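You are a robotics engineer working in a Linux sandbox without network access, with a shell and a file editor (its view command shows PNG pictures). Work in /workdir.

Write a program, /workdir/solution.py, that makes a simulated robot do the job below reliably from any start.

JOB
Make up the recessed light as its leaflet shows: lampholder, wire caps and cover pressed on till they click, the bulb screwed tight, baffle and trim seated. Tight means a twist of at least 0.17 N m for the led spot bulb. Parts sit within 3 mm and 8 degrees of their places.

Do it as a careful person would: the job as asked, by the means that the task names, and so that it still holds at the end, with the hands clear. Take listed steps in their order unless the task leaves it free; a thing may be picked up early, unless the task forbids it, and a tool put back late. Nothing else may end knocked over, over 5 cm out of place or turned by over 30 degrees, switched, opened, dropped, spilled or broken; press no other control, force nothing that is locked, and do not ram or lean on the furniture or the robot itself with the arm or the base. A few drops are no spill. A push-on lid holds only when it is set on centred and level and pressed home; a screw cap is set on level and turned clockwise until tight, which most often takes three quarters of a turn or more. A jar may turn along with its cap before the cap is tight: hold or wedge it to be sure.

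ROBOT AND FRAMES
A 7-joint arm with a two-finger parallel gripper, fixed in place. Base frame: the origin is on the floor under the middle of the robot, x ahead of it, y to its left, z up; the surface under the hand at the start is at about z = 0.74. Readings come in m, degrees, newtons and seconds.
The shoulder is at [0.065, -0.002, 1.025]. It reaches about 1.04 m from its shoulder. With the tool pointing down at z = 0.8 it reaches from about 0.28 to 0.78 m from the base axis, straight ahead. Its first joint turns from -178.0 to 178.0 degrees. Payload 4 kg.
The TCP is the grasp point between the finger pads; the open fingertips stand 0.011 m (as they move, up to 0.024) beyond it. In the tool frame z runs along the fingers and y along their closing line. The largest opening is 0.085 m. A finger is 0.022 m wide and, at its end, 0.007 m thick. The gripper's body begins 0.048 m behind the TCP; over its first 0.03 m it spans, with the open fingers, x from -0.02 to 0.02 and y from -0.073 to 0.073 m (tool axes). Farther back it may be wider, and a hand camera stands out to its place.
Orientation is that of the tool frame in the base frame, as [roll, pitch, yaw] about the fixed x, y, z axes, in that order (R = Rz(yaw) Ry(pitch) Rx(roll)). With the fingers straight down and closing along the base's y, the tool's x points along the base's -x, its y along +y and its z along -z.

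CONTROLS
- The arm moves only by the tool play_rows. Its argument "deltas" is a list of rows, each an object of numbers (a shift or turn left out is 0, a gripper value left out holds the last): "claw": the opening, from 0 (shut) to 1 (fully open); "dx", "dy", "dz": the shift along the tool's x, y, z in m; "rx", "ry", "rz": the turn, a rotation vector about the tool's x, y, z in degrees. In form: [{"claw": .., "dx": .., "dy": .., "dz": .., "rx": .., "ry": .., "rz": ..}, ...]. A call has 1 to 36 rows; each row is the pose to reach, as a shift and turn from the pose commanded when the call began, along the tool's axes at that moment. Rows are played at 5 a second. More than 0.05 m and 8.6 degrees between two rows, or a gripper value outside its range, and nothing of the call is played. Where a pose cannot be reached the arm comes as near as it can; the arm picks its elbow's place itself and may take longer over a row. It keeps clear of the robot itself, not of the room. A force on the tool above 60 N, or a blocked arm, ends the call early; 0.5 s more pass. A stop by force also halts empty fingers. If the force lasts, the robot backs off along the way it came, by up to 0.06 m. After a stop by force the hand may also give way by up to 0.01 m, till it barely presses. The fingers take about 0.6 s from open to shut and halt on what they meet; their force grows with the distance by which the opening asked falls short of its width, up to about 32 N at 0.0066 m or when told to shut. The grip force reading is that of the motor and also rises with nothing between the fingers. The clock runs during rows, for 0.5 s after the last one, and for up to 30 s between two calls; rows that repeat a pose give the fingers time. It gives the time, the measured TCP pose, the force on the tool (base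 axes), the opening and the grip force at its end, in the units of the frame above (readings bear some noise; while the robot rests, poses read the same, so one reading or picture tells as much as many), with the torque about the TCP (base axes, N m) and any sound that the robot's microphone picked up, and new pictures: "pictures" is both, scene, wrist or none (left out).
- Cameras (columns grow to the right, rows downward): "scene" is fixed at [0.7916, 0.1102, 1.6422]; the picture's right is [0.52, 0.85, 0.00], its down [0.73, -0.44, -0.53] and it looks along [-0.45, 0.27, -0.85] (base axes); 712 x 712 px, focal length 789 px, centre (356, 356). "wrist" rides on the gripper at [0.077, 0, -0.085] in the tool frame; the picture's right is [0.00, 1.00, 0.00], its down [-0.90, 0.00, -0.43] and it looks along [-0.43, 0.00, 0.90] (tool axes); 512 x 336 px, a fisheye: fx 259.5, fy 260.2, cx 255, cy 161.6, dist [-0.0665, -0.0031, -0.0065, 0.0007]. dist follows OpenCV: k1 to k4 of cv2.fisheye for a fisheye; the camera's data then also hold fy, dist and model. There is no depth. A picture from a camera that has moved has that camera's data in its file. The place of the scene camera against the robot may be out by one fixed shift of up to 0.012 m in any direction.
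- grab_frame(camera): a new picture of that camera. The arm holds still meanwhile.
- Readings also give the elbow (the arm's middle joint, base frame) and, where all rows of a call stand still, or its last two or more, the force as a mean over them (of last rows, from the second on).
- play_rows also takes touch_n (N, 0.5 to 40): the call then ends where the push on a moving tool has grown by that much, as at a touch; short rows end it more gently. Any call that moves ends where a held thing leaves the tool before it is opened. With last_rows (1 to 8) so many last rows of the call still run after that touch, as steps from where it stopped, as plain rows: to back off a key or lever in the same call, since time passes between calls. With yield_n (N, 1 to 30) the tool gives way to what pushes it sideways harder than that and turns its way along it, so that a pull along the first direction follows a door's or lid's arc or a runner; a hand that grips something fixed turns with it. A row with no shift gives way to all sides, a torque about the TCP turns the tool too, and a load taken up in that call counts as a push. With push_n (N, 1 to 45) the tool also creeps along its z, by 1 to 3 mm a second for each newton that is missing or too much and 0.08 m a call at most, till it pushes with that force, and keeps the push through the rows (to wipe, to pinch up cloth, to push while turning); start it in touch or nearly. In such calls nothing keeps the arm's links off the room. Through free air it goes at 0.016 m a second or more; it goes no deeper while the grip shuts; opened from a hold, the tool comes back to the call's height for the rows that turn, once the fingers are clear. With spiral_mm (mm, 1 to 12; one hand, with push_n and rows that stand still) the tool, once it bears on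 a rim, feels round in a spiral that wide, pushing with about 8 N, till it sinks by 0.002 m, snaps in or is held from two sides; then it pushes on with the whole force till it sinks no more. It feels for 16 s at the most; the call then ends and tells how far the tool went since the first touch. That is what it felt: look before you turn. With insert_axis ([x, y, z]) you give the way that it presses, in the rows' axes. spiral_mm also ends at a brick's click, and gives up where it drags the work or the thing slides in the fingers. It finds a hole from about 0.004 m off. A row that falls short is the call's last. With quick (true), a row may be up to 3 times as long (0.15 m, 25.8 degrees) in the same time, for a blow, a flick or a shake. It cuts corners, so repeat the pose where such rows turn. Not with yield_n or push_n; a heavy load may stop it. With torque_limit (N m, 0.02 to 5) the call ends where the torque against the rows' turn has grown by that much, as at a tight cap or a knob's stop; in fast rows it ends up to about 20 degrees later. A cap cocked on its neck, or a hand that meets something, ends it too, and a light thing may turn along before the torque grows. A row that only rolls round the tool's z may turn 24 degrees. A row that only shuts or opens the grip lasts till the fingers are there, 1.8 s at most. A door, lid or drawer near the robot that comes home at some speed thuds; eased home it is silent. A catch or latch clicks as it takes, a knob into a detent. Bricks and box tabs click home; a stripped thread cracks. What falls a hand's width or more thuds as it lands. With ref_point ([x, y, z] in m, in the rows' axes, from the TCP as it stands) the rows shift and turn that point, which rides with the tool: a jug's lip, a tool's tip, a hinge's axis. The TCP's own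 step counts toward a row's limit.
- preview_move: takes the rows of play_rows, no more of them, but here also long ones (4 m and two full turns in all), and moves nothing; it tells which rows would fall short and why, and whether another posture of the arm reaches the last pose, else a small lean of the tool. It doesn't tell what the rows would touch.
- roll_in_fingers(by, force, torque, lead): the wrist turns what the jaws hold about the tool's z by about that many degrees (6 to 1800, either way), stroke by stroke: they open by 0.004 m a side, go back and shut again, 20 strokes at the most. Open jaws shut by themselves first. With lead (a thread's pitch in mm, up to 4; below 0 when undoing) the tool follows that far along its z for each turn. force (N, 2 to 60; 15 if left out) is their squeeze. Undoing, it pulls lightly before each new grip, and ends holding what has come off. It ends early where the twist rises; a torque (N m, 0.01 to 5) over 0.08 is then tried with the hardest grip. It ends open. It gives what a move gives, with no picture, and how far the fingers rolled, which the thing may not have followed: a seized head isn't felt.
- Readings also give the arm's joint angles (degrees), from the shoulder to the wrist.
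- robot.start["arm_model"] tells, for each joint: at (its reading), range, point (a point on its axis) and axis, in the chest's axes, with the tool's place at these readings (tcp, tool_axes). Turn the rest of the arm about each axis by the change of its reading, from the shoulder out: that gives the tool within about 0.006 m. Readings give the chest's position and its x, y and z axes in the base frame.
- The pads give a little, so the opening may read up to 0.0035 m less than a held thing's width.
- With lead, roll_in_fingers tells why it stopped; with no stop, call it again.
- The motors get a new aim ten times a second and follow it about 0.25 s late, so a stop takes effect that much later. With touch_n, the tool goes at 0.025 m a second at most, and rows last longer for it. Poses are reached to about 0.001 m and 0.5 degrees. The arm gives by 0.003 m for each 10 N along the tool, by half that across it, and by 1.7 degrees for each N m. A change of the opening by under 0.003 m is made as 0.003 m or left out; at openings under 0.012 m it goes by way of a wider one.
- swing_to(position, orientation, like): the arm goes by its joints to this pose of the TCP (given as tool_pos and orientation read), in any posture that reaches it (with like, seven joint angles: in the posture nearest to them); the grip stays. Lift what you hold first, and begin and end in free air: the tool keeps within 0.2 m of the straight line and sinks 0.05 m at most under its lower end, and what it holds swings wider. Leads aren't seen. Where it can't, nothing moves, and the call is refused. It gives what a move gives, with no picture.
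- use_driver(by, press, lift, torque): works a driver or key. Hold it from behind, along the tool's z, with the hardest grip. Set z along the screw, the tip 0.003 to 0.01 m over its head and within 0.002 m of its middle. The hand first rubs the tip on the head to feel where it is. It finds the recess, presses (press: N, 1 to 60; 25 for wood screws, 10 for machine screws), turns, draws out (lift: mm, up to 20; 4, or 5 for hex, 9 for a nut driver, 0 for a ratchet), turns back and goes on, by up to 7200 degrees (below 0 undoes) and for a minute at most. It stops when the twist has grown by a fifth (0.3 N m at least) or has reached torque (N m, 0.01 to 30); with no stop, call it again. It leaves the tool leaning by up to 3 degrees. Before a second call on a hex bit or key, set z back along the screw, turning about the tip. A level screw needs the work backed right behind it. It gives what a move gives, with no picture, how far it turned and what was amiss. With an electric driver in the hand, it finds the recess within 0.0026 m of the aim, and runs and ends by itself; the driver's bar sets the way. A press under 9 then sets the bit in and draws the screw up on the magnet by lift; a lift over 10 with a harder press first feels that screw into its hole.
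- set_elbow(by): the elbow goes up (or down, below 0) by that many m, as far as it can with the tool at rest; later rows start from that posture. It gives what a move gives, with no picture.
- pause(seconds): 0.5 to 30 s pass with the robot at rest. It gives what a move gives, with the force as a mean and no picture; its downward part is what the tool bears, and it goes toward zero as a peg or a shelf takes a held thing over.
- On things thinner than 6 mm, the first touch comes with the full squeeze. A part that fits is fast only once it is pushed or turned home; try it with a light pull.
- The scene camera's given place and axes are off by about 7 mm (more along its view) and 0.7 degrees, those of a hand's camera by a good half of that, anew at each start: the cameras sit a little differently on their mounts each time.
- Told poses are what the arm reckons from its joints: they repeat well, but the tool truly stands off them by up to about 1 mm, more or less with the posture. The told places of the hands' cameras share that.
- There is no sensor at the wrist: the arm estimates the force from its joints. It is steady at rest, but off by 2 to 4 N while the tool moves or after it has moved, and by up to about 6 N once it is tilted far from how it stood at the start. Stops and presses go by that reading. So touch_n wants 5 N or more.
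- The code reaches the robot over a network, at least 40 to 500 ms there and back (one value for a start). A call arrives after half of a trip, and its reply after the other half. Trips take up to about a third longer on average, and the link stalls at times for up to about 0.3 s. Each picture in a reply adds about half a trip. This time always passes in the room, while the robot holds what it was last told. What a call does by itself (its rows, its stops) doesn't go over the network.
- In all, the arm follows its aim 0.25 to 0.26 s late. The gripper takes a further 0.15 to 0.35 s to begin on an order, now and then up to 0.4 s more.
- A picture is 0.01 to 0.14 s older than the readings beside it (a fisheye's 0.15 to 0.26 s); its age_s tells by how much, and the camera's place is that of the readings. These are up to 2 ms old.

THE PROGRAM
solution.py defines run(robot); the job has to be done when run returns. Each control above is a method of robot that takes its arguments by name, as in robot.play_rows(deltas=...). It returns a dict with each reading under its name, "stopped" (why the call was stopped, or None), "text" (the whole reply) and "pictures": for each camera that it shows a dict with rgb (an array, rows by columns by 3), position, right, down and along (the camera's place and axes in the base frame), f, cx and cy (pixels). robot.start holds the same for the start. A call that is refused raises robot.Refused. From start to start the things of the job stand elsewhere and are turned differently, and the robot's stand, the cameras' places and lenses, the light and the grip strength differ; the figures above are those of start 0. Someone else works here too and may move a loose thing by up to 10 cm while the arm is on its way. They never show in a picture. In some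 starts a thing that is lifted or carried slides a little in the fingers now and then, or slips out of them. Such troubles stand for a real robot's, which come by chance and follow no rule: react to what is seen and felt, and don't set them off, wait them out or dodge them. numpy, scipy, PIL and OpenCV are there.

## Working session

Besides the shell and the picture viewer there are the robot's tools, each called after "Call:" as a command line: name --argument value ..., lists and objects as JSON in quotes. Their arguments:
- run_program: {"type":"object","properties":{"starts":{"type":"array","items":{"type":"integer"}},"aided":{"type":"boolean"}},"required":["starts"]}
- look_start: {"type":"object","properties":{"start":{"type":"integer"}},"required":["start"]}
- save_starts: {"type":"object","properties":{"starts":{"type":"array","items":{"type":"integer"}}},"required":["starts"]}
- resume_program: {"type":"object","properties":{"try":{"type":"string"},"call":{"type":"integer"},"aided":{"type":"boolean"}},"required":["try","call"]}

Start 0 reads:
t: 0.0
tool_pos: [0.2263, 0.3768, 1.0163]
orientation: [-180.0, 0.0, 180.0]
force: [0.0, 0.0, 0.0]
torque: [0.0, 0.0, 0.0]
grip_width: 0.0851
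grip_force: 0.0
joint angles: [64.6, 15.9, -1.8, 93.4, 0.5, 70.7, 113.4]
elbow: [0.1139, 0.1021, 1.4291]
chest position: [0.0, -0.0, 1.0248]
chest axes: [[1.0, 0.0, 0.0], [0.0, 1.0, 0.0], [0.0, 0.0, 1.0]]
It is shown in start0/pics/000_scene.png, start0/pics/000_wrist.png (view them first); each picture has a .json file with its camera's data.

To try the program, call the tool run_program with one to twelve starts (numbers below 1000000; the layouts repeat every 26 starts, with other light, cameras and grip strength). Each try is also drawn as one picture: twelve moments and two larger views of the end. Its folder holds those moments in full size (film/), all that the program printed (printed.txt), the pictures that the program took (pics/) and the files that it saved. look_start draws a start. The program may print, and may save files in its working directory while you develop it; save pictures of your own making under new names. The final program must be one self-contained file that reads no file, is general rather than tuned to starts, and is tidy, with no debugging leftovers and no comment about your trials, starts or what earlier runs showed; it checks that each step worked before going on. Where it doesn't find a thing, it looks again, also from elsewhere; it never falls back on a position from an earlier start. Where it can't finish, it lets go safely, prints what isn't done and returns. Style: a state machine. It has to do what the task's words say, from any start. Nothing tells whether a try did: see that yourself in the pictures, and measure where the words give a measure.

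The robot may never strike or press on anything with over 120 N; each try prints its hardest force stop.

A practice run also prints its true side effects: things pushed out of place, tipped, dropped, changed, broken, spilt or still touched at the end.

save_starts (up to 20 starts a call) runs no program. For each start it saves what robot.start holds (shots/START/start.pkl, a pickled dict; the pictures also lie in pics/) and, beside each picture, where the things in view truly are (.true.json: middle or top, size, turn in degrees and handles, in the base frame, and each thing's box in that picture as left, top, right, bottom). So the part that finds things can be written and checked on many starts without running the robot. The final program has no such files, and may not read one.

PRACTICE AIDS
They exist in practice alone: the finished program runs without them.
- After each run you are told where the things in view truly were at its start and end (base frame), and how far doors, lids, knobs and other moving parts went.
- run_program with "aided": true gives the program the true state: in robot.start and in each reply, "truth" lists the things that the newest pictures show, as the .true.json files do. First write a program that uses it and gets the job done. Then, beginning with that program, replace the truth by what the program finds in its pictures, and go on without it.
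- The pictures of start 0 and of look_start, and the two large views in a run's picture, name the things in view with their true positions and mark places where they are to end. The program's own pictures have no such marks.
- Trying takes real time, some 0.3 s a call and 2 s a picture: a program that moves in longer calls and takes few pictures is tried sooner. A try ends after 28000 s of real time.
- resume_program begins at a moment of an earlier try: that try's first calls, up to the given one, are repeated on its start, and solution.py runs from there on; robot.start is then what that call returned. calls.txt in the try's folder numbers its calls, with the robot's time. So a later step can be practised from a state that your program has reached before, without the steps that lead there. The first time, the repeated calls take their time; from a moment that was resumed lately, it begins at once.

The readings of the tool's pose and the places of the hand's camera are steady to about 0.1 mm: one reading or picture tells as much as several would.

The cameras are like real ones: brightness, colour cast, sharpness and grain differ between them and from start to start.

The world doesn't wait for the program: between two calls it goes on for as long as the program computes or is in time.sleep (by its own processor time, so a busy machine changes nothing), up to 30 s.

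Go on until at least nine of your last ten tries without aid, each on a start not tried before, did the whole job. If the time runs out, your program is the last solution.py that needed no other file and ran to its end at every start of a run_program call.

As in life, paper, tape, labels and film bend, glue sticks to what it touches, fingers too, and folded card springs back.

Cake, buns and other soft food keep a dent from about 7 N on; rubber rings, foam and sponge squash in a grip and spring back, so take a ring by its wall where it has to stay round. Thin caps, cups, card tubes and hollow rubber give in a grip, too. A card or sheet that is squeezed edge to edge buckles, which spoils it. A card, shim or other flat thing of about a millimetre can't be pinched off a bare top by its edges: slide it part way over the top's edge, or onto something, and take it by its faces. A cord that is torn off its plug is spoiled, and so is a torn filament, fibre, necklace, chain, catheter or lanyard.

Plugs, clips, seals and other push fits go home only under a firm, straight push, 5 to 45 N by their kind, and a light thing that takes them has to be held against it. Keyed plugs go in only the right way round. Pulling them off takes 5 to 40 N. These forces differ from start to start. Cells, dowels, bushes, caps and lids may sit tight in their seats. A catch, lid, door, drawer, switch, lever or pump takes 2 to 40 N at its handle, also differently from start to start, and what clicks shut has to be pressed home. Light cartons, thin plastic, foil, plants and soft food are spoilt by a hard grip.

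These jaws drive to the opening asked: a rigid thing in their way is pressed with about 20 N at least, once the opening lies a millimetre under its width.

```bash
cd /workdir; ls -laR . | head -50; cat start0/pics/*.json; nproc; free -g; python3 -c "import cv2, scipy, numpy, sys; print(cv2.__version__, scipy.__version__, numpy.__version__, sys.version)"; pip list 2>/dev/null
```

```text
.:
total 16
drwxr-xr-x  4 agent agent 4096 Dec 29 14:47 .
drwxr-xr-x 22 root  root  4096 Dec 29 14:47 ..
drwxr-xr-x  2 agent agent 4096 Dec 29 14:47 pics
drwxr-xr-x  3 agent agent 4096 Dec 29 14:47 start0

./pics:
total 8
drwxr-xr-x 2 agent agent 4096 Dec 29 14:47 .
drwxr-xr-x 4 agent agent 4096 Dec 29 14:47 ..

./start0:
total 12
drwxr-xr-x 3 agent agent 4096 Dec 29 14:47 .
drwxr-xr-x 4 agent agent 4096 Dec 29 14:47 ..
drwxr-xr-x 2 agent agent 4096 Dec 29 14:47 pics

./start0/pics:
total 1084
drwxr-xr-x 2 agent agent   4096 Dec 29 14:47 .
drwxr-xr-x 3 agent agent   4096 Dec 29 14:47 ..
-rw-r--r-- 1 agent agent    197 Jan  1  1970 000_scene.json
-rw-r--r-- 1 agent agent 830629 Jan  1  1970 000_scene.png
-rw-r--r-- 1 agent agent    273 Jan  1  1970 000_wrist.json
-rw-r--r-- 1 agent agent 258694 Jan  1  1970 000_wrist.png
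{"position": [0.7916, 0.1102, 1.6422], "right": [0.5208, 0.8537, 0.0], "down": [0.7252, -0.4425, -0.5275], "along": [-0.4503, 0.2747, -0.8495], "f": 789.1, "cx": 356.0, "cy": 356.0, "age_s": 0.092}{"position": [0.149, 0.3766, 1.1006], "right": [-0.0001, 1.0, 0.0011], "down": [0.9027, -0.0005, 0.4301], "along": [0.4301, 0.0011, -0.9027], "f": 259.5, "cx": 255.0, "cy": 161.6, "fy": 260.2, "dist": [-0.0665, -0.0031, -0.0065, 0.0007], "model": "fisheye", "age_s": 0.221}2
               total        used        free      shared  buff/cache   available
Mem:               3           0           3           0           0           3
Swap:              0           0           0
4.12.0 1.16.1 2.3.5 3.13.15 (main, Aug  5 2026, 12:25:43) [GCC 15.3.0]
```

View /workdir/start0/pics/000_scene.png

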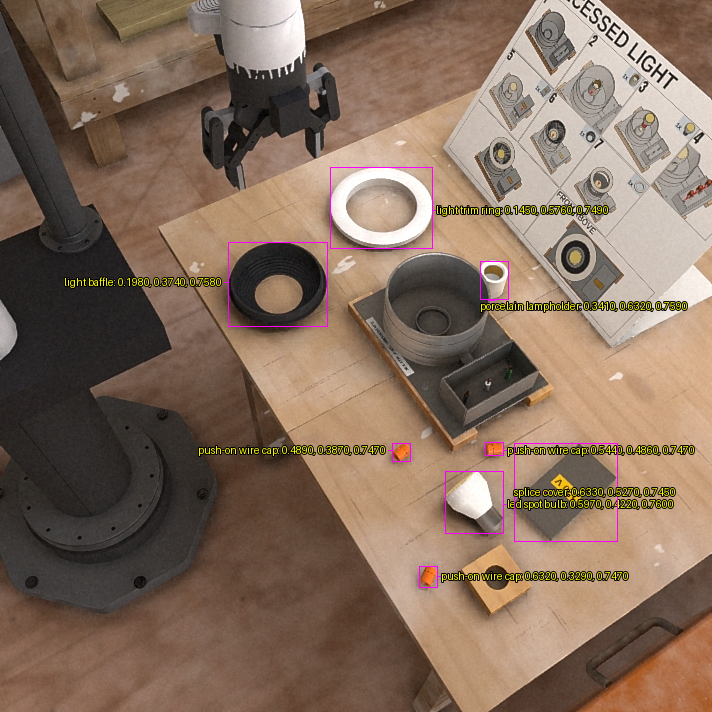

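View /workdir/start0/pics/000_wrist.png

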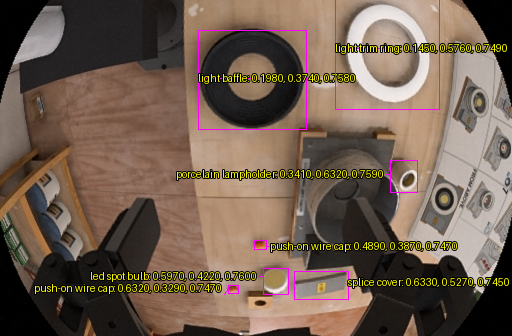

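Call:
save_starts --starts '[0,1,2,3,4,5,6,7,8,9,10,11,12]'

```text
shots/0: start.pkl, pics/000_scene.true.json, pics/000_wrist.true.json
shots/1: start.pkl, pics/000_scene.true.json, pics/000_wrist.true.json
shots/2: start.pkl, pics/000_scene.true.json, pics/000_wrist.true.json
shots/3: start.pkl, pics/000_scene.true.json, pics/000_wrist.true.json
shots/4: start.pkl, pics/000_scene.true.json, pics/000_wrist.true.json
shots/5: start.pkl, pics/000_scene.true.json, pics/000_wrist.true.json
shots/6: start.pkl, pics/000_scene.true.json, pics/000_wrist.true.json
shots/7: start.pkl, pics/000_scene.true.json, pics/000_wrist.true.json
shots/8: start.pkl, pics/000_scene.true.json, pics/000_wrist.true.json
shots/9: start.pkl, pics/000_scene.true.json, pics/000_wrist.true.json
shots/10: start.pkl, pics/000_scene.true.json, pics/000_wrist.true.json
shots/11: start.pkl, pics/000_scene.true.json, pics/000_wrist.true.json
shots/12: start.pkl, pics/000_scene.true.json, pics/000_wrist.true.json
```

```bash
cd /workdir; ls -R shots | head -30; cat shots/0/pics/*scene*.true.json
```

```text
shots:
0
1
10
11
12
2
3
4
5
6
7
8
9

shots/0:
pics
start.pkl

shots/0/pics:
000_scene.json
000_scene.png
000_scene.true.json
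000_wrist.json
000_wrist.png
000_wrist.true.json

shots/1:
pics
start.pkl
{"time_s": 0.0, "things": [{"name": "light baffle", "centre": [0.198, 0.374, 0.758], "size": [0.134, 0.134, 0.037], "yaw": -52.0, "tilt": 0, "foot_top_z": [0.74, 0.777], "box": [228, 242, 327, 326]}, {"name": "light trim ring", "centre": [0.145, 0.576, 0.749], "size": [0.15, 0.15, 0.018], "yaw": -8.0, "tilt": 0, "foot_top_z": [0.74, 0.758], "box": [330, 167, 432, 248]}, {"name": "porcelain lampholder", "centre": [0.341, 0.632, 0.759], "size": [0.038, 0.038, 0.038], "yaw": -124.0, "tilt": 0, "foot_top_z": [0.74, 0.778], "box": [480, 261, 508, 299]}, {"name": "led spot bulb", "centre": [0.597, 0.422, 0.76], "size": [0.05, 0.05, 0.066], "yaw": 10.0, "tilt": 74, "foot_top_z": [0.727, 0.793], "box": [445, 471, 503, 533]}, {"name": "push-on wire cap", "centre": [0.544, 0.486, 0.747], "size": [0.014, 0.014, 0.019], "yaw": -115.0, "tilt": 90, "foot_top_z": [0.74, 0.754], "box": [485, 442, 503, 455]}, {"name": "push-on wire cap", "centre": [0.489, 0.387, 0.747], "size": [0.014, 0.014, 0.019], "yaw": 100.0, "tilt": 90, "foot_top_z": [0.74, 0.754], "box": [392, 443, 410, 461]}, {"name": "push-on wire cap", "centre": [0.632, 0.329, 0.747], "size": [0.014, 0.014, 0.019], "yaw": 121.0, "tilt": 90, "foot_top_z": [0.74, 0.754], "box": [419, 566, 437, 587]}, {"name": "splice cover", "centre": [0.633, 0.527, 0.745], "size": [0.06, 0.116, 0.011], "yaw": -171.0, "tilt": 0, "foot_top_z": [0.74, 0.751], "box": [514, 443, 617, 541]}]}
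```

Call:
save_starts --starts '[13,14,15,16,17,18,19,20,21,22,23,24,25]'

```text
shots/13: start.pkl, pics/000_scene.true.json, pics/000_wrist.true.json
shots/14: start.pkl, pics/000_scene.true.json, pics/000_wrist.true.json
shots/15: start.pkl, pics/000_scene.true.json, pics/000_wrist.true.json
shots/16: start.pkl, pics/000_scene.true.json, pics/000_wrist.true.json
shots/17: start.pkl, pics/000_scene.true.json, pics/000_wrist.true.json
shots/18: start.pkl, pics/000_scene.true.json, pics/000_wrist.true.json
shots/19: start.pkl, pics/000_scene.true.json, pics/000_wrist.true.json
shots/20: start.pkl, pics/000_scene.true.json, pics/000_wrist.true.json
shots/21: start.pkl, pics/000_scene.true.json, pics/000_wrist.true.json
shots/22: start.pkl, pics/000_scene.true.json, pics/000_wrist.true.json
shots/23: start.pkl, pics/000_scene.true.json, pics/000_wrist.true.json
shots/24: start.pkl, pics/000_scene.true.json, pics/000_wrist.true.json
shots/25: start.pkl, pics/000_scene.true.json, pics/000_wrist.true.json
```

```bash
cd /workdir; python3 -c "
import pickle
s=pickle.load(open('shots/0/start.pkl','rb'))
for k,v in s.items():
    if k=='pictures':
        for c,p in v.items(): print(c,{a:(b.shape if hasattr(b,'shape') and a=='rgb' else b) for a,b in p.items()})
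    else: print(k,':',v)
"
python3 -c "
import cv2,numpy as np
ims=[cv2.imread(f'shots/{i}/pics/000_scene.png') for i in range(13)]
for k in range(0,12,4):
    cv2.imwrite(f'/tmp/m{k}.png',np.vstack([np.hstack(ims[k:k+2]),np.hstack(ims[k+2:k+4])]))
im=ims[0]
cv2.imwrite('/tmp/leaf.png',cv2.resize(im[0:350,430:712],None,fx=4,fy=4,interpolation=cv2.INTER_CUBIC))
"
```

```text
stopped : None
text : t: 0.0
tool_pos: [0.2263, 0.3768, 1.0163]
orientation: [-180.0, 0.0, 180.0]
force: [0.0, 0.0, 0.0]
torque: [0.0, 0.0, 0.0]
grip_width: 0.0851
grip_force: 0.0
joint angles: [64.6, 15.9, -1.8, 93.4, 0.5, 70.7, 113.4]
elbow: [0.1139, 0.1021, 1.4291]
chest position: [0.0, -0.0, 1.0248]
chest axes: [[1.0, 0.0, 0.0], [0.0, 1.0, 0.0], [0.0, 0.0, 1.0]]
t : 0.0
tool_pos : [0.2263, 0.3768, 1.0163]
orientation : [-180.0, 0.0, 180.0]
force : [0.0, 0.0, 0.0]
torque : [0.0, 0.0, 0.0]
grip_width : 0.0851
grip_force : 0.0
joint angles : [64.6, 15.9, -1.8, 93.4, 0.5, 70.7, 113.4]
elbow : [0.1139, 0.1021, 1.4291]
chest position : [0.0, -0.0, 1.0248]
chest axes : [[1.0, 0.0, 0.0], [0.0, 1.0, 0.0], [0.0, 0.0, 1.0]]
scene {'position': array([0.7916, 0.1102, 1.6422]), 'right': array([0.5208, 0.8537, 0.    ]), 'down': array([ 0.7252, -0.4425, -0.5275]), 'along': array([-0.4503,  0.2747, -0.8495]), 'f': 789.1, 'cx': 356.0, 'cy': 356.0, 'age_s': 0.092, 'rgb': (712, 712, 3)}
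wrist {'position': array([0.149 , 0.3766, 1.1006]), 'right': array([-1.0e-04,  1.0e+00,  1.1e-03]), 'down': array([ 9.027e-01, -5.000e-04,  4.301e-01]), 'along': array([ 0.4301,  0.0011, -0.9027]), 'f': 259.5, 'cx': 255.0, 'cy': 161.6, 'fy': 260.2, 'dist': array([-0.0665, -0.0031, -0.0065,  0.0007]), 'model': 'fisheye', 'age_s': 0.221, 'rgb': (336, 512, 3)}
arm_model : {'at': [64.62, 15.92, -1.83, 93.36, 0.54, 70.72, 113.44], 'range': [[-175.0, 175.0], [-126.0, 126.0], [-175.0, 175.0], [2.0, 145.0], [-175.0, 175.0], [-117.0, 117.0], [-175.0, 175.0]], 'point': [[0.06, 0.0, -0.1284], [0.0649, -0.0023, 0.0], [0.0953, 0.0471, 0.2023], [0.1142, 0.1018, 0.4047], [0.1867, 0.2848, 0.336], [0.2263, 0.3766, 0.301], [0.2262, 0.3767, 0.1336]], 'axis': [[0.0, 0.0, 1.0], [-0.9035, 0.4286, 0.0], [-0.1175, -0.2478, -0.9617], [-0.9162, 0.4007, 0.0087], [-0.3756, -0.8661, 0.3299], [-0.9174, 0.3979, -0.0001], [-0.0002, -0.0002, 1.0]], 'slides': [False, False, False, False, False, False, False], 'tcp': [0.2262, 0.3768, -0.0085], 'tool_axes': [[-1.0, 0.0, -0.0002], [0.0, 1.0, 0.0002], [0.0002, 0.0002, -1.0]]}
```

View /tmp/m0.png

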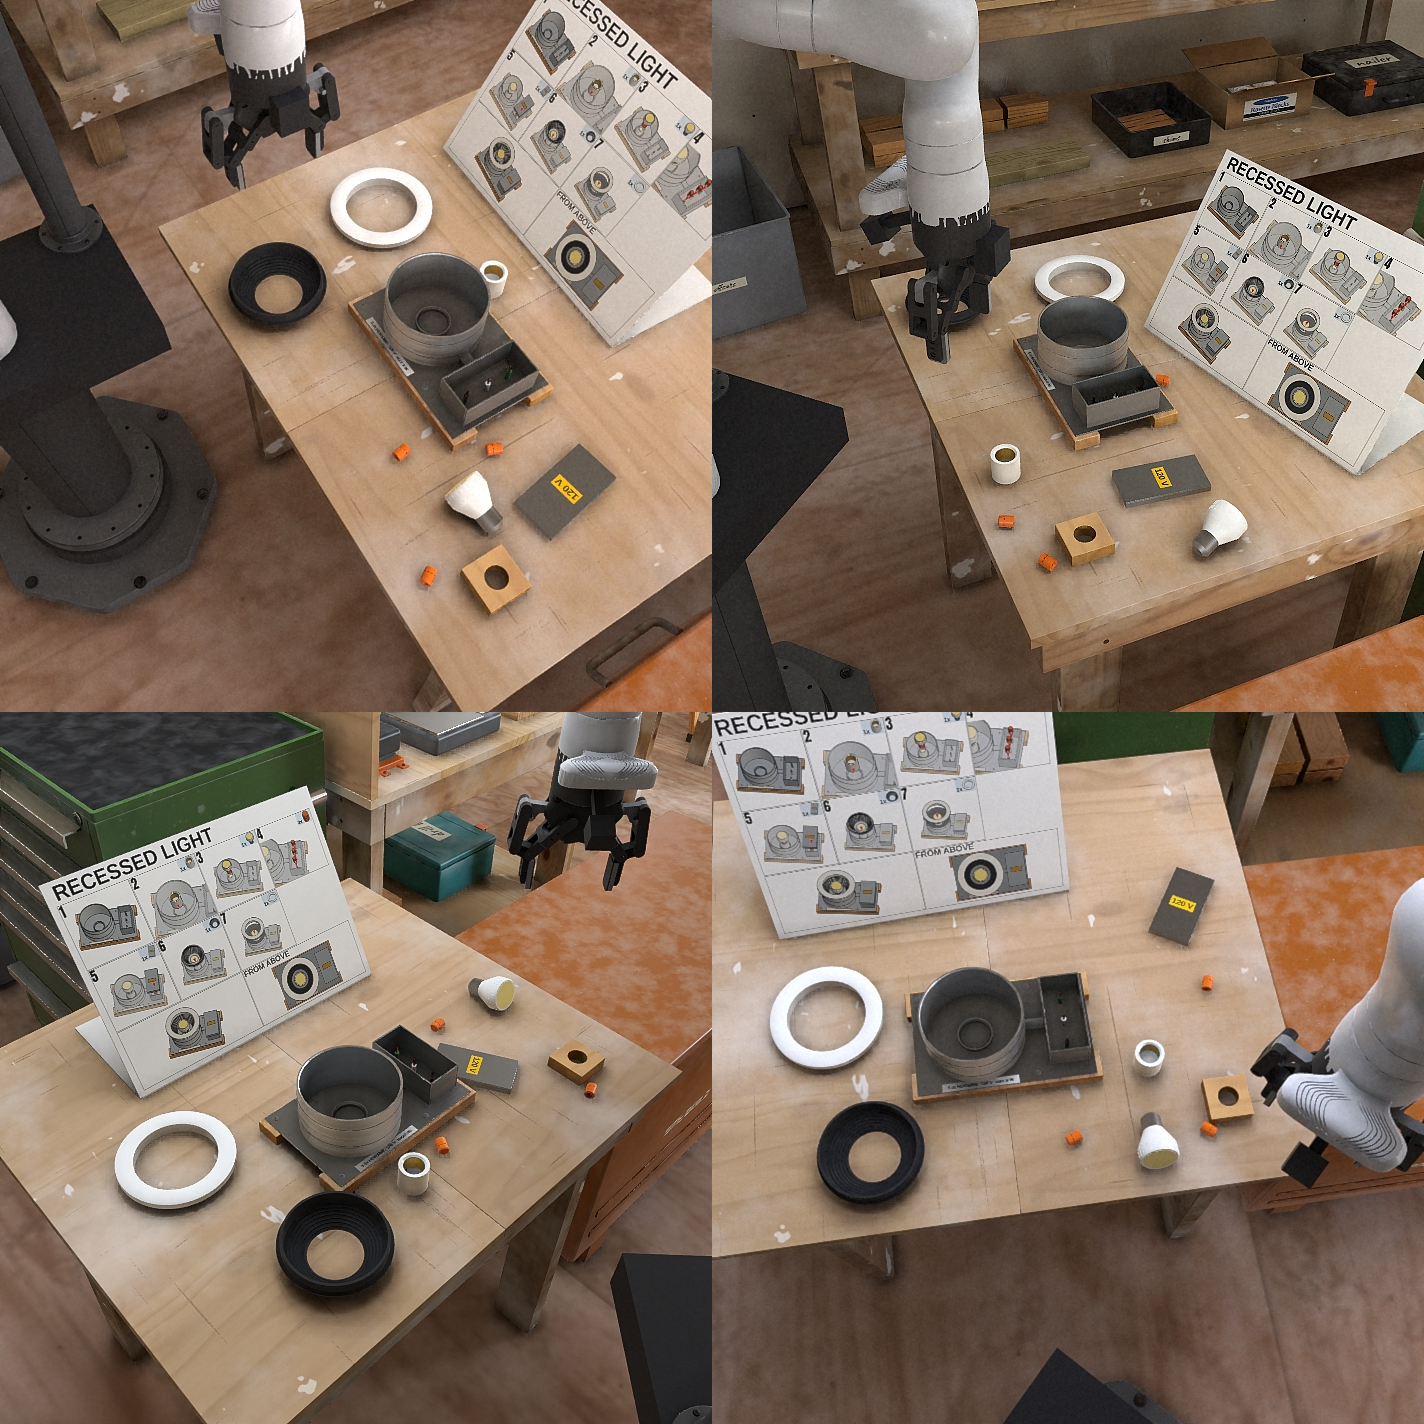

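View /tmp/leaf.png

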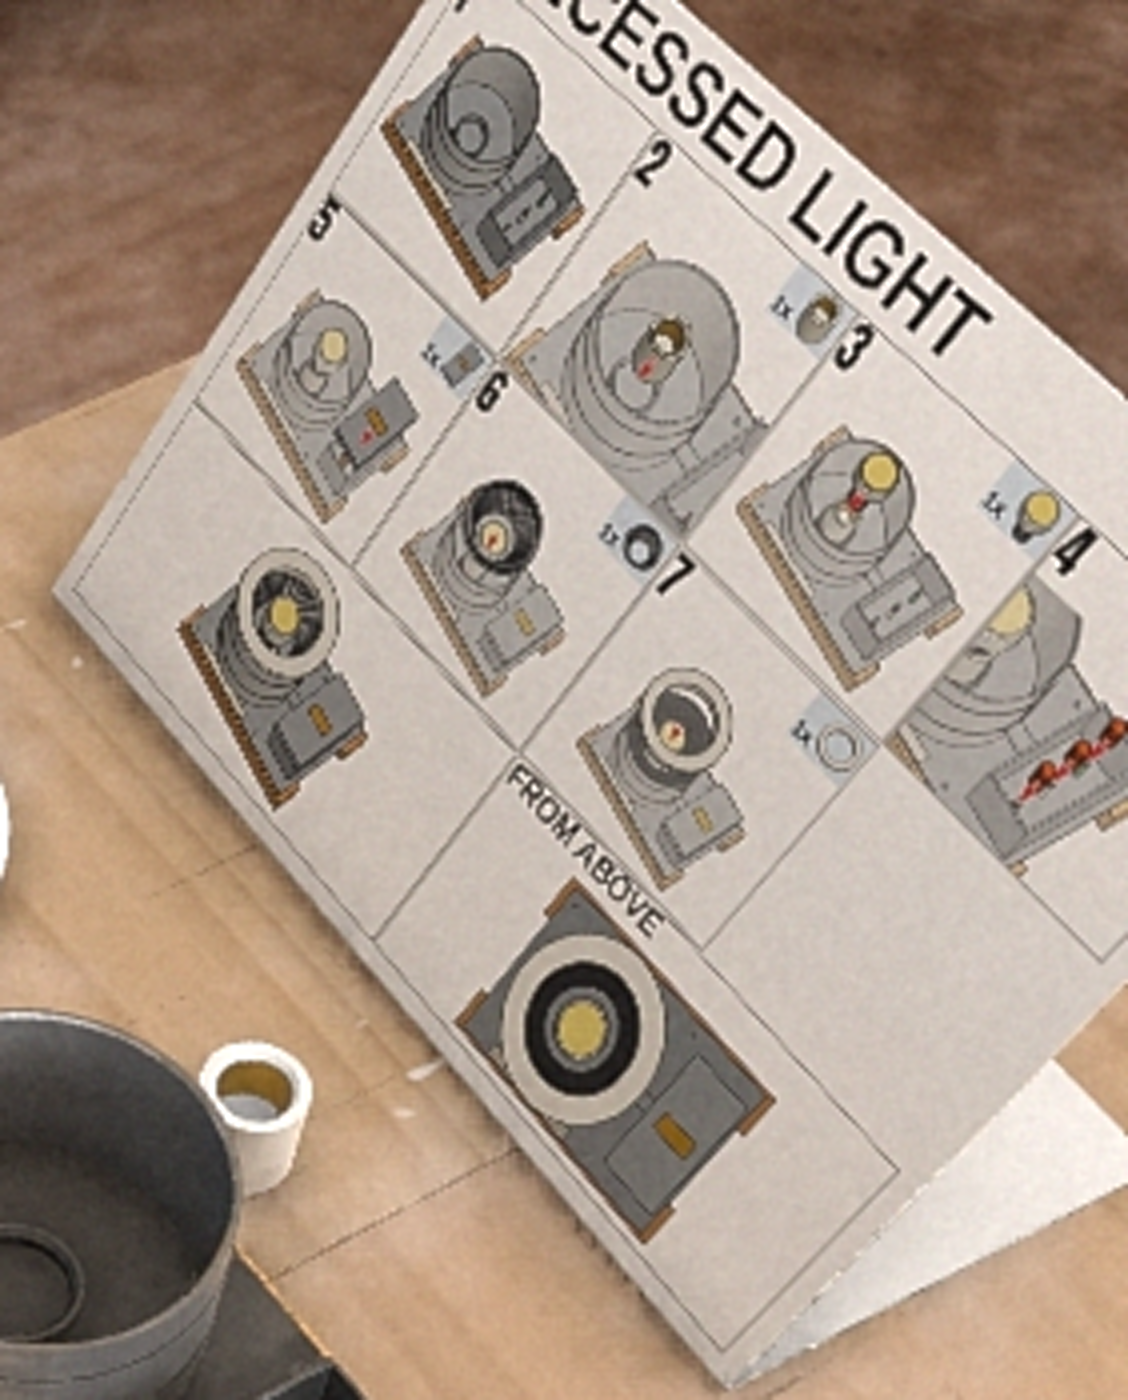

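```bash
cd /workdir; python3 -c "
import pickle,json
for i in range(26):
    s=pickle.load(open(f'shots/{i}/start.pkl','rb'))
    sc=s['pictures']['scene']; w=s['pictures']['wrist']
    print(i,s['tool_pos'],s['orientation'],s['joint angles'],'cam',sc['position'],sc['f'],sc['rgb'].shape, 'chest', s['chest position'])
    print('   wrist',w['f'],w['fy'],w['cx'],w['cy'],w['dist'],w['rgb'].shape, w['position']-s['tool_pos'], w['along'])
"
python3 -c "
import json
for i in range(26):
    t=json.load(open(f'/workdir/shots/{i}/pics/000_scene.true.json'))['things']
    print(i,' | '.join(f\"{x['name'].split()[-1]} {x['centre'][0]:.2f},{x['centre'][1]:.2f},{x['centre'][2]:.3f} t{x['tilt']}\" for x in t))
import collections
d=collections.defaultdict(set)
for i in range(26):
    for x in json.load(open(f'/workdir/shots/{i}/pics/000_scene.true.json'))['things']: d[x['name']].add(tuple(x['size']))
print(d)
"
python3 -c "
import cv2,numpy as np
ims=[cv2.resize(cv2.imread(f'shots/{i}/pics/000_scene.png'),(480,480),interpolation=cv2.INTER_AREA) for i in range(4,26)]
ims+=[ims[0]*0]*2
for k in range(0,24,12):
    cv2.imwrite(f'/tmp/m{k}.png',np.vstack([np.hstack(ims[k+j*4:k+j*4+4]) for j in range(3)]))
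"
```

```text
0 [0.2263, 0.3768, 1.0163] [-180.0, 0.0, 180.0] [64.6, 15.9, -1.8, 93.4, 0.5, 70.7, 113.4] cam [0.7916 0.1102 1.6422] 789.1 (712, 712, 3) chest [0.0, -0.0, 1.0248]
   wrist 259.5 260.2 255.0 161.6 [-0.0665 -0.0031 -0.0065  0.0007] (336, 512, 3) [-0.0773 -0.0002  0.0843] [ 0.4301  0.0011 -0.9027]
1 [0.4548, 0.0692, 1.0697] [-180.0, 0.1, 180.0] [-26.1, 18.6, -49.6, 86.6, 14.3, 81.3, 155.8] cam [ 0.852  -0.6178  1.648 ] 974.0 (712, 712, 3) chest [-0.0001, -0.0, 1.0249]
   wrist 259.5 260.2 255.0 161.6 [-0.0665 -0.0031 -0.0065  0.0007] (336, 512, 3) [-0.0766  0.0003  0.0843] [ 4.316e-01  6.000e-04 -9.020e-01]
2 [0.4587, 0.2919, 1.0509] [179.9, 0.1, 179.9] [30.3, 26.2, -9.6, 72.0, 4.2, 82.0, 140.4] cam [-0.3423  0.4945  1.5341] 797.2 (712, 712, 3) chest [-0.0001, -0.0001, 1.0248]
   wrist 259.5 260.2 255.0 161.6 [-0.0665 -0.0031 -0.0065  0.0007] (336, 512, 3) [-0.0774  0.0003  0.084 ] [ 0.431   0.     -0.9023]
3 [0.4356, 0.1328, 1.0676] [180.0, -0.1, 180.0] [-22.2, 21.5, -59.5, 87.1, 18.6, 82.1, 141.9] cam [0.1206 0.1988 1.7358] 804.4 (712, 712, 3) chest [-0.0001, -0.0, 1.0248]
   wrist 259.5 260.2 255.0 161.6 [-0.0665 -0.0031 -0.0065  0.0007] (336, 512, 3) [-7.65e-02  1.00e-04  8.42e-02] [ 4.281e-01  5.000e-04 -9.037e-01]
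4 [0.2697, 0.3724, 1.035] [-180.0, 0.0, -180.0] [60.3, 17.1, -0.3, 88.0, 0.1, 74.8, 119.5] cam [ 0.519  -0.3156  1.5577] 739.2 (712, 712, 3) chest [0.0001, -0.0001, 1.0248]
   wrist 259.5 260.2 255.0 161.6 [-0.0665 -0.0031 -0.0065  0.0007] (336, 512, 3) [-7.68e-02 -1.00e-04  8.44e-02] [ 0.4299  0.0013 -0.9029]
5 [0.4418, 0.3164, 1.0502] [180.0, 0.0, 180.0] [36.1, 26.2, -5.7, 71.8, 2.6, 82.1, 138.4] cam [ 0.5886 -0.6232  1.6954] 978.1 (712, 712, 3) chest [0.0002, 0.0001, 1.0249]
   wrist 259.5 260.2 255.0 161.6 [-0.0665 -0.0031 -0.0065  0.0007] (336, 512, 3) [-0.0767 -0.0002  0.0841] [ 4.308e-01 -3.000e-04 -9.025e-01]
6 [0.4591, 0.0266, 1.0358] [179.9, 0.0, -179.9] [-39.9, 25.1, -64.0, 91.4, 22.9, 78.0, 153.3] cam [0.1565 0.2772 1.8304] 903.3 (712, 712, 3) chest [0.0001, -0.0001, 1.025]
   wrist 259.5 260.2 255.0 161.6 [-0.0665 -0.0031 -0.0065  0.0007] (336, 512, 3) [-0.0766  0.0001  0.0839] [ 0.4294  0.0016 -0.9031]
7 [0.4202, 0.1868, 1.1151] [-180.0, 0.0, -180.0] [4.2, 15.0, -31.3, 78.6, 7.7, 88.5, 145.2] cam [0.1671 0.6978 1.6017] 650.7 (712, 712, 3) chest [-0.0001, 0.0, 1.0249]
   wrist 259.5 260.2 255.0 161.6 [-0.0665 -0.0031 -0.0065  0.0007] (336, 512, 3) [-0.0746 -0.0007  0.0793] [ 0.429   0.0019 -0.9033]
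8 [0.356, 0.2905, 1.0497] [179.9, 0.0, 180.0] [39.8, 15.2, -5.8, 88.1, 1.5, 76.7, 134.2] cam [ 0.5639 -0.2795  1.4189] 803.6 (712, 712, 3) chest [-0.0001, 0.0001, 1.0247]
   wrist 259.5 260.2 255.0 161.6 [-0.0665 -0.0031 -0.0065  0.0007] (336, 512, 3) [-0.0766  0.0001  0.0843] [ 0.4297  0.0017 -0.9029]
9 [0.1206, 0.3564, 1.0802] [180.0, 0.0, -180.0] [79.5, 7.1, -0.8, 92.6, 0.1, 80.3, 99.7] cam [ 0.5606 -0.2216  1.506 ] 740.8 (712, 712, 3) chest [0.0001, 0.0001, 1.0248]
   wrist 259.5 260.2 255.0 161.6 [-0.0665 -0.0031 -0.0065  0.0007] (336, 512, 3) [-7.79e-02 -1.00e-04  8.39e-02] [ 4.297e-01  4.000e-04 -9.030e-01]
10 [0.2419, 0.3911, 1.0453] [180.0, 0.0, 180.0] [65.0, 17.3, 0.2, 85.9, -0.1, 76.8, 115.2] cam [ 0.5679 -0.3236  1.941 ] 978.1 (712, 712, 3) chest [0.0, -0.0, 1.0248]
   wrist 259.5 260.2 255.0 161.6 [-0.0665 -0.0031 -0.0065  0.0007] (336, 512, 3) [-7.71e-02 -1.00e-04  8.42e-02] [ 0.4299  0.     -0.9029]
11 [0.3826, 0.2592, 1.1252] [180.0, 0.0, -180.0] [37.1, 13.7, -2.1, 76.1, 0.5, 90.2, 140.9] cam [ 0.4341 -0.2442  1.6026] 719.5 (712, 712, 3) chest [-0.0002, -0.0001, 1.0247]
   wrist 259.5 260.2 255.0 161.6 [-0.0665 -0.0031 -0.0065  0.0007] (336, 512, 3) [-7.69e-02 -1.00e-04  8.41e-02] [ 4.317e-01  6.000e-04 -9.020e-01]
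12 [0.4633, -0.0069, 1.1044] [-180.0, 0.1, 180.0] [-48.6, 32.5, -83.9, 80.2, 32.5, 94.9, 149.0] cam [ 0.8737 -0.6028  1.5826] 978.1 (712, 712, 3) chest [-0.0, -0.0001, 1.0249]
   wrist 259.5 260.2 255.0 161.6 [-0.0665 -0.0031 -0.0065  0.0007] (336, 512, 3) [-0.0768  0.      0.0839] [ 4.321e-01  6.000e-04 -9.019e-01]
13 [0.2406, 0.3916, 1.0711] [-180.0, 0.0, 180.0] [64.4, 16.7, -0.9, 82.0, 0.2, 81.4, 114.7] cam [ 0.4708 -0.4991  1.6024] 978.1 (712, 712, 3) chest [0.0, -0.0001, 1.0247]
   wrist 259.5 260.2 255.0 161.6 [-0.0665 -0.0031 -0.0065  0.0007] (336, 512, 3) [-7.68e-02 -1.00e-04  8.42e-02] [ 4.294e-01  1.000e-04 -9.031e-01]
14 [0.0085, 0.459, 1.0205] [-179.9, 0.1, 180.0] [95.9, 22.3, -0.7, 83.2, 0.3, 74.6, 83.4] cam [ 0.3964 -0.3183  1.4647] 838.7 (712, 712, 3) chest [-0.0, 0.0003, 1.0248]
   wrist 259.5 260.2 255.0 161.6 [-0.0665 -0.0031 -0.0065  0.0007] (336, 512, 3) [-0.077   0.0005  0.0838] [ 0.4323 -0.0029 -0.9017]
15 [0.204, -0.3706, 1.0707] [179.9, 0.0, -180.0] [-68.8, 12.2, 0.1, 88.1, 0.0, 79.8, -111.0] cam [0.3188 0.4857 1.585 ] 754.7 (712, 712, 3) chest [-0.0, 0.0001, 1.0247]
   wrist 259.5 260.2 255.0 161.6 [-0.0665 -0.0031 -0.0065  0.0007] (336, 512, 3) [-0.0762 -0.0004  0.0827] [ 4.309e-01 -3.000e-04 -9.024e-01]
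16 [0.0617, 0.3715, 1.1098] [179.9, 0.0, 179.9] [89.5, 7.9, -0.1, 86.2, 0.0, 85.9, 90.4] cam [ 0.6816 -0.2767  1.5654] 725.8 (712, 712, 3) chest [-0.0, 0.0, 1.0248]
   wrist 259.5 260.2 255.0 161.6 [-0.0665 -0.0031 -0.0065  0.0007] (336, 512, 3) [-0.077   0.0003  0.0844] [ 0.4301  0.0021 -0.9027]
17 [0.3632, 0.2818, 1.0308] [-180.0, 0.0, -180.0] [36.8, 15.9, -7.8, 90.8, 2.2, 73.4, 135.0] cam [ 0.5557 -0.3482  1.4381] 750.8 (712, 712, 3) chest [0.0, -0.0001, 1.0248]
   wrist 259.5 260.2 255.0 161.6 [-0.0665 -0.0031 -0.0065  0.0007] (336, 512, 3) [-0.0771  0.0003  0.0844] [ 0.429  -0.0019 -0.9033]
18 [0.4516, 0.0884, 1.105] [-180.0, 0.0, 180.0] [-32.1, 24.4, -69.2, 80.5, 22.7, 90.3, 144.8] cam [-0.8621  0.7532  2.0868] 978.1 (712, 712, 3) chest [0.0001, 0.0, 1.0248]
   wrist 259.5 260.2 255.0 161.6 [-0.0665 -0.0031 -0.0065  0.0007] (336, 512, 3) [-0.0774  0.0003  0.0843] [ 4.305e-01 -9.000e-04 -9.026e-01]
19 [0.493, 0.1562, 1.0283] [180.0, 0.0, 179.9] [-10.8, 29.6, -50.0, 81.4, 22.6, 79.4, 140.4] cam [ 0.6327 -0.3397  1.5472] 687.9 (712, 712, 3) chest [0.0002, 0.0001, 1.0247]
   wrist 259.5 260.2 255.0 161.6 [-0.0665 -0.0031 -0.0065  0.0007] (336, 512, 3) [-0.0765  0.0002  0.0839] [ 0.4323 -0.0014 -0.9018]
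20 [-0.0276, 0.3755, 1.0538] [-180.0, 0.0, -180.0] [87.4, 12.0, -19.3, 92.3, 4.0, 76.3, 72.7] cam [ 0.4674 -0.201   1.4965] 789.3 (712, 712, 3) chest [-0.0, 0.0, 1.025]
   wrist 259.5 260.2 255.0 161.6 [-0.0665 -0.0031 -0.0065  0.0007] (336, 512, 3) [-0.0764 -0.0003  0.0842] [ 4.315e-01  3.000e-04 -9.021e-01]
21 [0.098, 0.3634, 1.1127] [-179.9, 0.0, 179.9] [82.6, 7.2, -1.5, 86.5, 0.2, 86.4, 95.8] cam [ 0.4678 -0.0157  1.5841] 787.4 (712, 712, 3) chest [-0.0003, -0.0001, 1.0247]
   wrist 259.5 260.2 255.0 161.6 [-0.0665 -0.0031 -0.0065  0.0007] (336, 512, 3) [-0.0769  0.0003  0.0841] [ 0.4307 -0.0028 -0.9025]
22 [0.2794, 0.3649, 1.0942] [180.0, 0.0, 179.9] [58.8, 15.5, 0.1, 79.3, -0.1, 85.2, 121.2] cam [0.2284 0.0479 1.748 ] 978.1 (712, 712, 3) chest [-0.0001, -0.0, 1.025]
   wrist 259.5 260.2 255.0 161.6 [-0.0665 -0.0031 -0.0065  0.0007] (336, 512, 3) [-7.67e-02 -1.00e-04  8.44e-02] [ 4.290e-01  9.000e-04 -9.033e-01]
23 [0.4482, 0.3067, 1.0397] [-180.0, 0.0, 179.9] [34.9, 26.3, -5.3, 73.6, 2.4, 80.2, 139.9] cam [-0.0047 -0.3867  1.4232] 706.8 (712, 712, 3) chest [-0.0001, 0.0001, 1.0247]
   wrist 259.5 260.2 255.0 161.6 [-0.0665 -0.0031 -0.0065  0.0007] (336, 512, 3) [-0.0771 -0.0002  0.084 ] [ 0.4301 -0.0018 -0.9028]
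24 [0.2718, 0.321, 1.0174] [180.0, 0.0, 179.8] [55.9, 12.4, -0.6, 98.0, 0.1, 69.7, 123.3] cam [ 0.7942 -0.6056  1.3553] 747.0 (712, 712, 3) chest [0.0001, -0.0001, 1.0248]
   wrist 259.5 260.2 255.0 161.6 [-0.0665 -0.0031 -0.0065  0.0007] (336, 512, 3) [-0.0769  0.0005  0.0842] [ 4.299e-01 -5.000e-04 -9.029e-01]
25 [0.5066, 0.0983, 1.0535] [180.0, 0.0, 179.9] [-23.8, 33.1, -63.8, 78.2, 29.5, 86.2, 142.0] cam [-0.2457  0.6281  1.5392] 730.4 (712, 712, 3) chest [0.0, -0.0001, 1.0247]
   wrist 259.5 260.2 255.0 161.6 [-0.0665 -0.0031 -0.0065  0.0007] (336, 512, 3) [-0.0771  0.0002  0.0837] [ 4.326e-01  7.000e-04 -9.017e-01]
0 baffle 0.20,0.37,0.758 t0 | ring 0.14,0.58,0.749 t0 | lampholder 0.34,0.63,0.759 t0 | bulb 0.60,0.42,0.760 t74 | cap 0.54,0.49,0.747 t90 | cap 0.49,0.39,0.747 t90 | cap 0.63,0.33,0.747 t90 | cover 0.63,0.53,0.745 t0
1 baffle 0.19,0.49,0.758 t0 | ring 0.36,0.63,0.749 t0 | lampholder 0.44,0.19,0.759 t0 | bulb 0.72,0.18,0.760 t74 | cap 0.57,0.45,0.747 t90 | cap 0.47,0.11,0.747 t90 | cap 0.55,0.07,0.747 t90 | cover 0.63,0.25,0.745 t0
2 baffle 0.15,0.55,0.758 t0 | ring 0.27,0.75,0.749 t0 | lampholder 0.25,0.46,0.759 t0 | bulb 0.61,0.34,0.760 t74 | cap 0.31,0.42,0.747 t90 | cap 0.42,0.21,0.747 t90 | cap 0.54,0.42,0.747 t90 | cover 0.46,0.37,0.745 t0
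3 baffle 0.21,0.54,0.758 t0 | ring 0.31,0.72,0.749 t0 | lampholder 0.52,0.34,0.759 t0 | bulb 0.44,0.27,0.760 t74 | cap 0.67,0.34,0.747 t90 | cap 0.38,0.35,0.747 t90 | cap 0.49,0.22,0.747 t90 | cover 0.76,0.43,0.745 t0
4 baffle 0.26,0.47,0.758 t0 | ring 0.37,0.65,0.749 t0 | lampholder 0.43,0.29,0.759 t0 | bulb 0.45,0.20,0.760 t74 | cap 0.66,0.16,0.747 t90 | cap 0.59,0.05,0.747 t90 | cap 0.40,0.24,0.747 t90 | cover 0.71,0.27,0.745 t0
5 baffle 0.18,0.52,0.758 t0 | ring 0.30,0.70,0.749 t0 | lampholder 0.58,0.48,0.759 t0 | bulb 0.63,0.09,0.755 t63 | cap 0.48,0.26,0.747 t90 | cap 0.33,0.34,0.747 t90 | cap 0.42,0.29,0.747 t90 | cover 0.78,0.40,0.745 t0
6 baffle 0.32,0.49,0.758 t0 | ring 0.55,0.63,0.749 t0 | lampholder 0.57,0.27,0.759 t0 | bulb 0.28,0.03,0.760 t74 | cap 0.40,0.20,0.747 t90 | cap 0.28,0.35,0.747 t90 | cap 0.56,0.37,0.747 t90 | cover 0.50,0.09,0.745 t0
7 baffle 0.50,0.44,0.758 t0 | ring 0.72,0.40,0.749 t0 | lampholder 0.67,-0.02,0.759 t0 | bulb 0.50,0.22,0.760 t74 | cap 0.71,0.22,0.747 t90 | cap 0.50,0.07,0.747 t90 | cap 0.44,-0.06,0.747 t90 | cover 0.55,-0.08,0.745 t0
8 baffle 0.08,0.57,0.758 t0 | ring 0.21,0.73,0.749 t0 | lampholder 0.54,0.21,0.759 t0 | bulb 0.29,0.38,0.760 t74 | cap 0.53,0.45,0.747 t90 | cap 0.35,0.27,0.747 t90 | cap 0.41,0.26,0.747 t90 | cover 0.49,0.34,0.745 t0
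9 baffle 0.08,0.59,0.758 t0 | ring 0.23,0.76,0.749 t0 | lampholder 0.55,0.23,0.759 t0 | bulb 0.19,0.51,0.760 t74 | cap 0.27,0.35,0.747 t90 | cap 0.54,0.46,0.747 t90 | cap 0.47,0.54,0.747 t90 | cover 0.42,0.28,0.745 t0
10 baffle 0.27,0.52,0.758 t0 | ring 0.32,0.73,0.749 t0 | lampholder 0.42,0.33,0.759 t0 | bulb 0.53,0.29,0.760 t74 | cap 0.56,0.12,0.747 t90 | cap 0.37,0.41,0.747 t90 | cap 0.58,0.24,0.747 t90 | cover 0.63,0.35,0.745 t0
11 baffle 0.19,0.46,0.758 t0 | ring 0.29,0.68,0.749 t0 | lampholder 0.62,0.36,0.759 t0 | bulb 0.42,0.19,0.760 t74 | cap 0.57,0.50,0.747 t90 | cap 0.47,0.61,0.747 t90 | cap 0.42,0.27,0.747 t90 | cover 0.73,0.29,0.745 t0
12 baffle 0.18,0.56,0.758 t0 | ring 0.31,0.70,0.749 t0 | lampholder 0.53,0.07,0.759 t0 | bulb 0.37,0.36,0.760 t74 | cap 0.56,0.44,0.747 t90 | cap 0.40,0.28,0.747 t90 | cap 0.68,0.18,0.747 t90 | cover 0.75,0.39,0.745 t0
13 baffle 0.07,0.66,0.758 t0 | ring 0.23,0.80,0.749 t0 | lampholder 0.21,0.59,0.759 t0 | bulb 0.24,0.47,0.760 t74 | cap 0.43,0.25,0.747 t90 | cap 0.52,0.47,0.747 t90 | cap 0.33,0.48,0.747 t90 | cover 0.46,0.38,0.745 t0
14 baffle 0.07,0.52,0.758 t0 | ring 0.20,0.67,0.749 t0 | lampholder 0.19,0.45,0.759 t0 | bulb 0.26,0.33,0.760 t74 | cap 0.60,0.39,0.747 t90 | cap 0.47,0.47,0.747 t90 | cap 0.45,0.12,0.747 t90 | cover 0.45,0.33,0.745 t0
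15 baffle 0.42,0.15,0.758 t0 | ring 0.62,0.14,0.749 t0 | lampholder 0.47,-0.29,0.759 t0 | bulb 0.43,-0.11,0.760 t74 | cap 0.67,-0.05,0.747 t89 | cap 0.45,-0.48,0.747 t90 | cap 0.59,-0.43,0.747 t90 | cover 0.57,-0.33,0.745 t0
16 baffle 0.25,0.44,0.758 t0 | ring 0.35,0.61,0.749 t0 | lampholder 0.34,0.26,0.759 t0 | bulb 0.49,0.23,0.760 t74 | cap 0.56,0.07,0.747 t90 | cap 0.48,0.10,0.747 t90 | cap 0.64,0.43,0.747 t90 | cover 0.76,0.24,0.745 t0
17 baffle 0.14,0.52,0.758 t0 | ring 0.27,0.66,0.749 t0 | lampholder 0.54,0.46,0.759 t0 | bulb 0.26,0.35,0.760 t74 | cap 0.34,0.28,0.747 t90 | cap 0.59,0.36,0.747 t90 | cap 0.37,0.24,0.747 t90 | cover 0.61,0.26,0.745 t0
18 baffle 0.15,0.56,0.758 t0 | ring 0.27,0.77,0.749 t0 | lampholder 0.59,0.36,0.759 t0 | bulb 0.51,0.12,0.760 t74 | cap 0.32,0.37,0.747 t90 | cap 0.69,0.32,0.747 t90 | cap 0.58,0.21,0.747 t90 | cover 0.50,0.28,0.745 t0
19 baffle 0.30,0.30,0.758 t0 | ring 0.39,0.47,0.749 t0 | lampholder 0.54,0.41,0.759 t0 | bulb 0.69,0.28,0.760 t74 | cap 0.78,0.17,0.747 t90 | cap 0.58,0.09,0.747 t90 | cap 0.55,0.05,0.747 t90 | cover 0.47,0.13,0.745 t0 | leaflet 0.73,0.48,0.873 t0
20 baffle 0.01,0.62,0.758 t0 | ring 0.15,0.73,0.749 t0 | lampholder 0.45,0.43,0.759 t0 | bulb 0.49,0.28,0.760 t74 | cap 0.47,0.20,0.747 t90 | cap 0.14,0.48,0.747 t90 | cap 0.16,0.44,0.747 t90 | cover 0.31,0.33,0.745 t0
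21 baffle 0.06,0.69,0.758 t0 | ring 0.24,0.80,0.749 t0 | lampholder 0.44,0.41,0.759 t0 | bulb 0.56,0.37,0.760 t74 | cap 0.54,0.49,0.747 t90 | cap 0.38,0.37,0.747 t90 | cap 0.53,0.32,0.747 t90 | cover 0.67,0.51,0.745 t0
22 baffle 0.23,0.45,0.758 t0 | ring 0.34,0.63,0.749 t0 | lampholder 0.51,0.26,0.759 t0 | bulb 0.43,0.20,0.760 t74 | cap 0.59,0.32,0.747 t90 | cap 0.62,0.23,0.747 t90 | cap 0.63,0.15,0.747 t90 | cover 0.68,0.38,0.745 t0
23 baffle 0.39,0.47,0.758 t0 | ring 0.56,0.43,0.749 t0 | lampholder 0.62,0.12,0.759 t0 | bulb 0.59,-0.12,0.760 t74 | cap 0.45,-0.07,0.747 t90 | cap 0.40,0.03,0.747 t90 | cover 0.57,-0.02,0.745 t0 | leaflet 0.77,0.18,0.873 t0
24 baffle 0.36,0.22,0.758 t0 | ring 0.44,0.42,0.749 t0 | lampholder 0.67,0.10,0.759 t0 | bulb 0.79,-0.04,0.760 t74 | cap 0.65,0.30,0.747 t90 | cap 0.68,0.04,0.747 t90 | cap 0.66,-0.13,0.747 t90 | cover 0.82,0.15,0.745 t0
25 baffle 0.16,0.47,0.758 t0 | ring 0.31,0.62,0.749 t0 | lampholder 0.33,0.24,0.759 t0 | bulb 0.28,0.36,0.763 t85 | cap 0.34,0.32,0.747 t90 | cap 0.59,0.42,0.747 t90 | cap 0.46,0.26,0.747 t90 | cover 0.61,0.25,0.745 t0
defaultdict(<class 'set'>, {'light baffle': {(0.134, 0.134, 0.037)}, 'light trim ring': {(0.15, 0.15, 0.018)}, 'porcelain lampholder': {(0.038, 0.038, 0.038)}, 'led spot bulb': {(0.05, 0.05, 0.066)}, 'push-on wire cap': {(0.014, 0.014, 0.019)}, 'splice cover': {(0.06, 0.116, 0.011)}, 'recessed light leaflet': {(0.42, 0.193, 0.265)}})
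```

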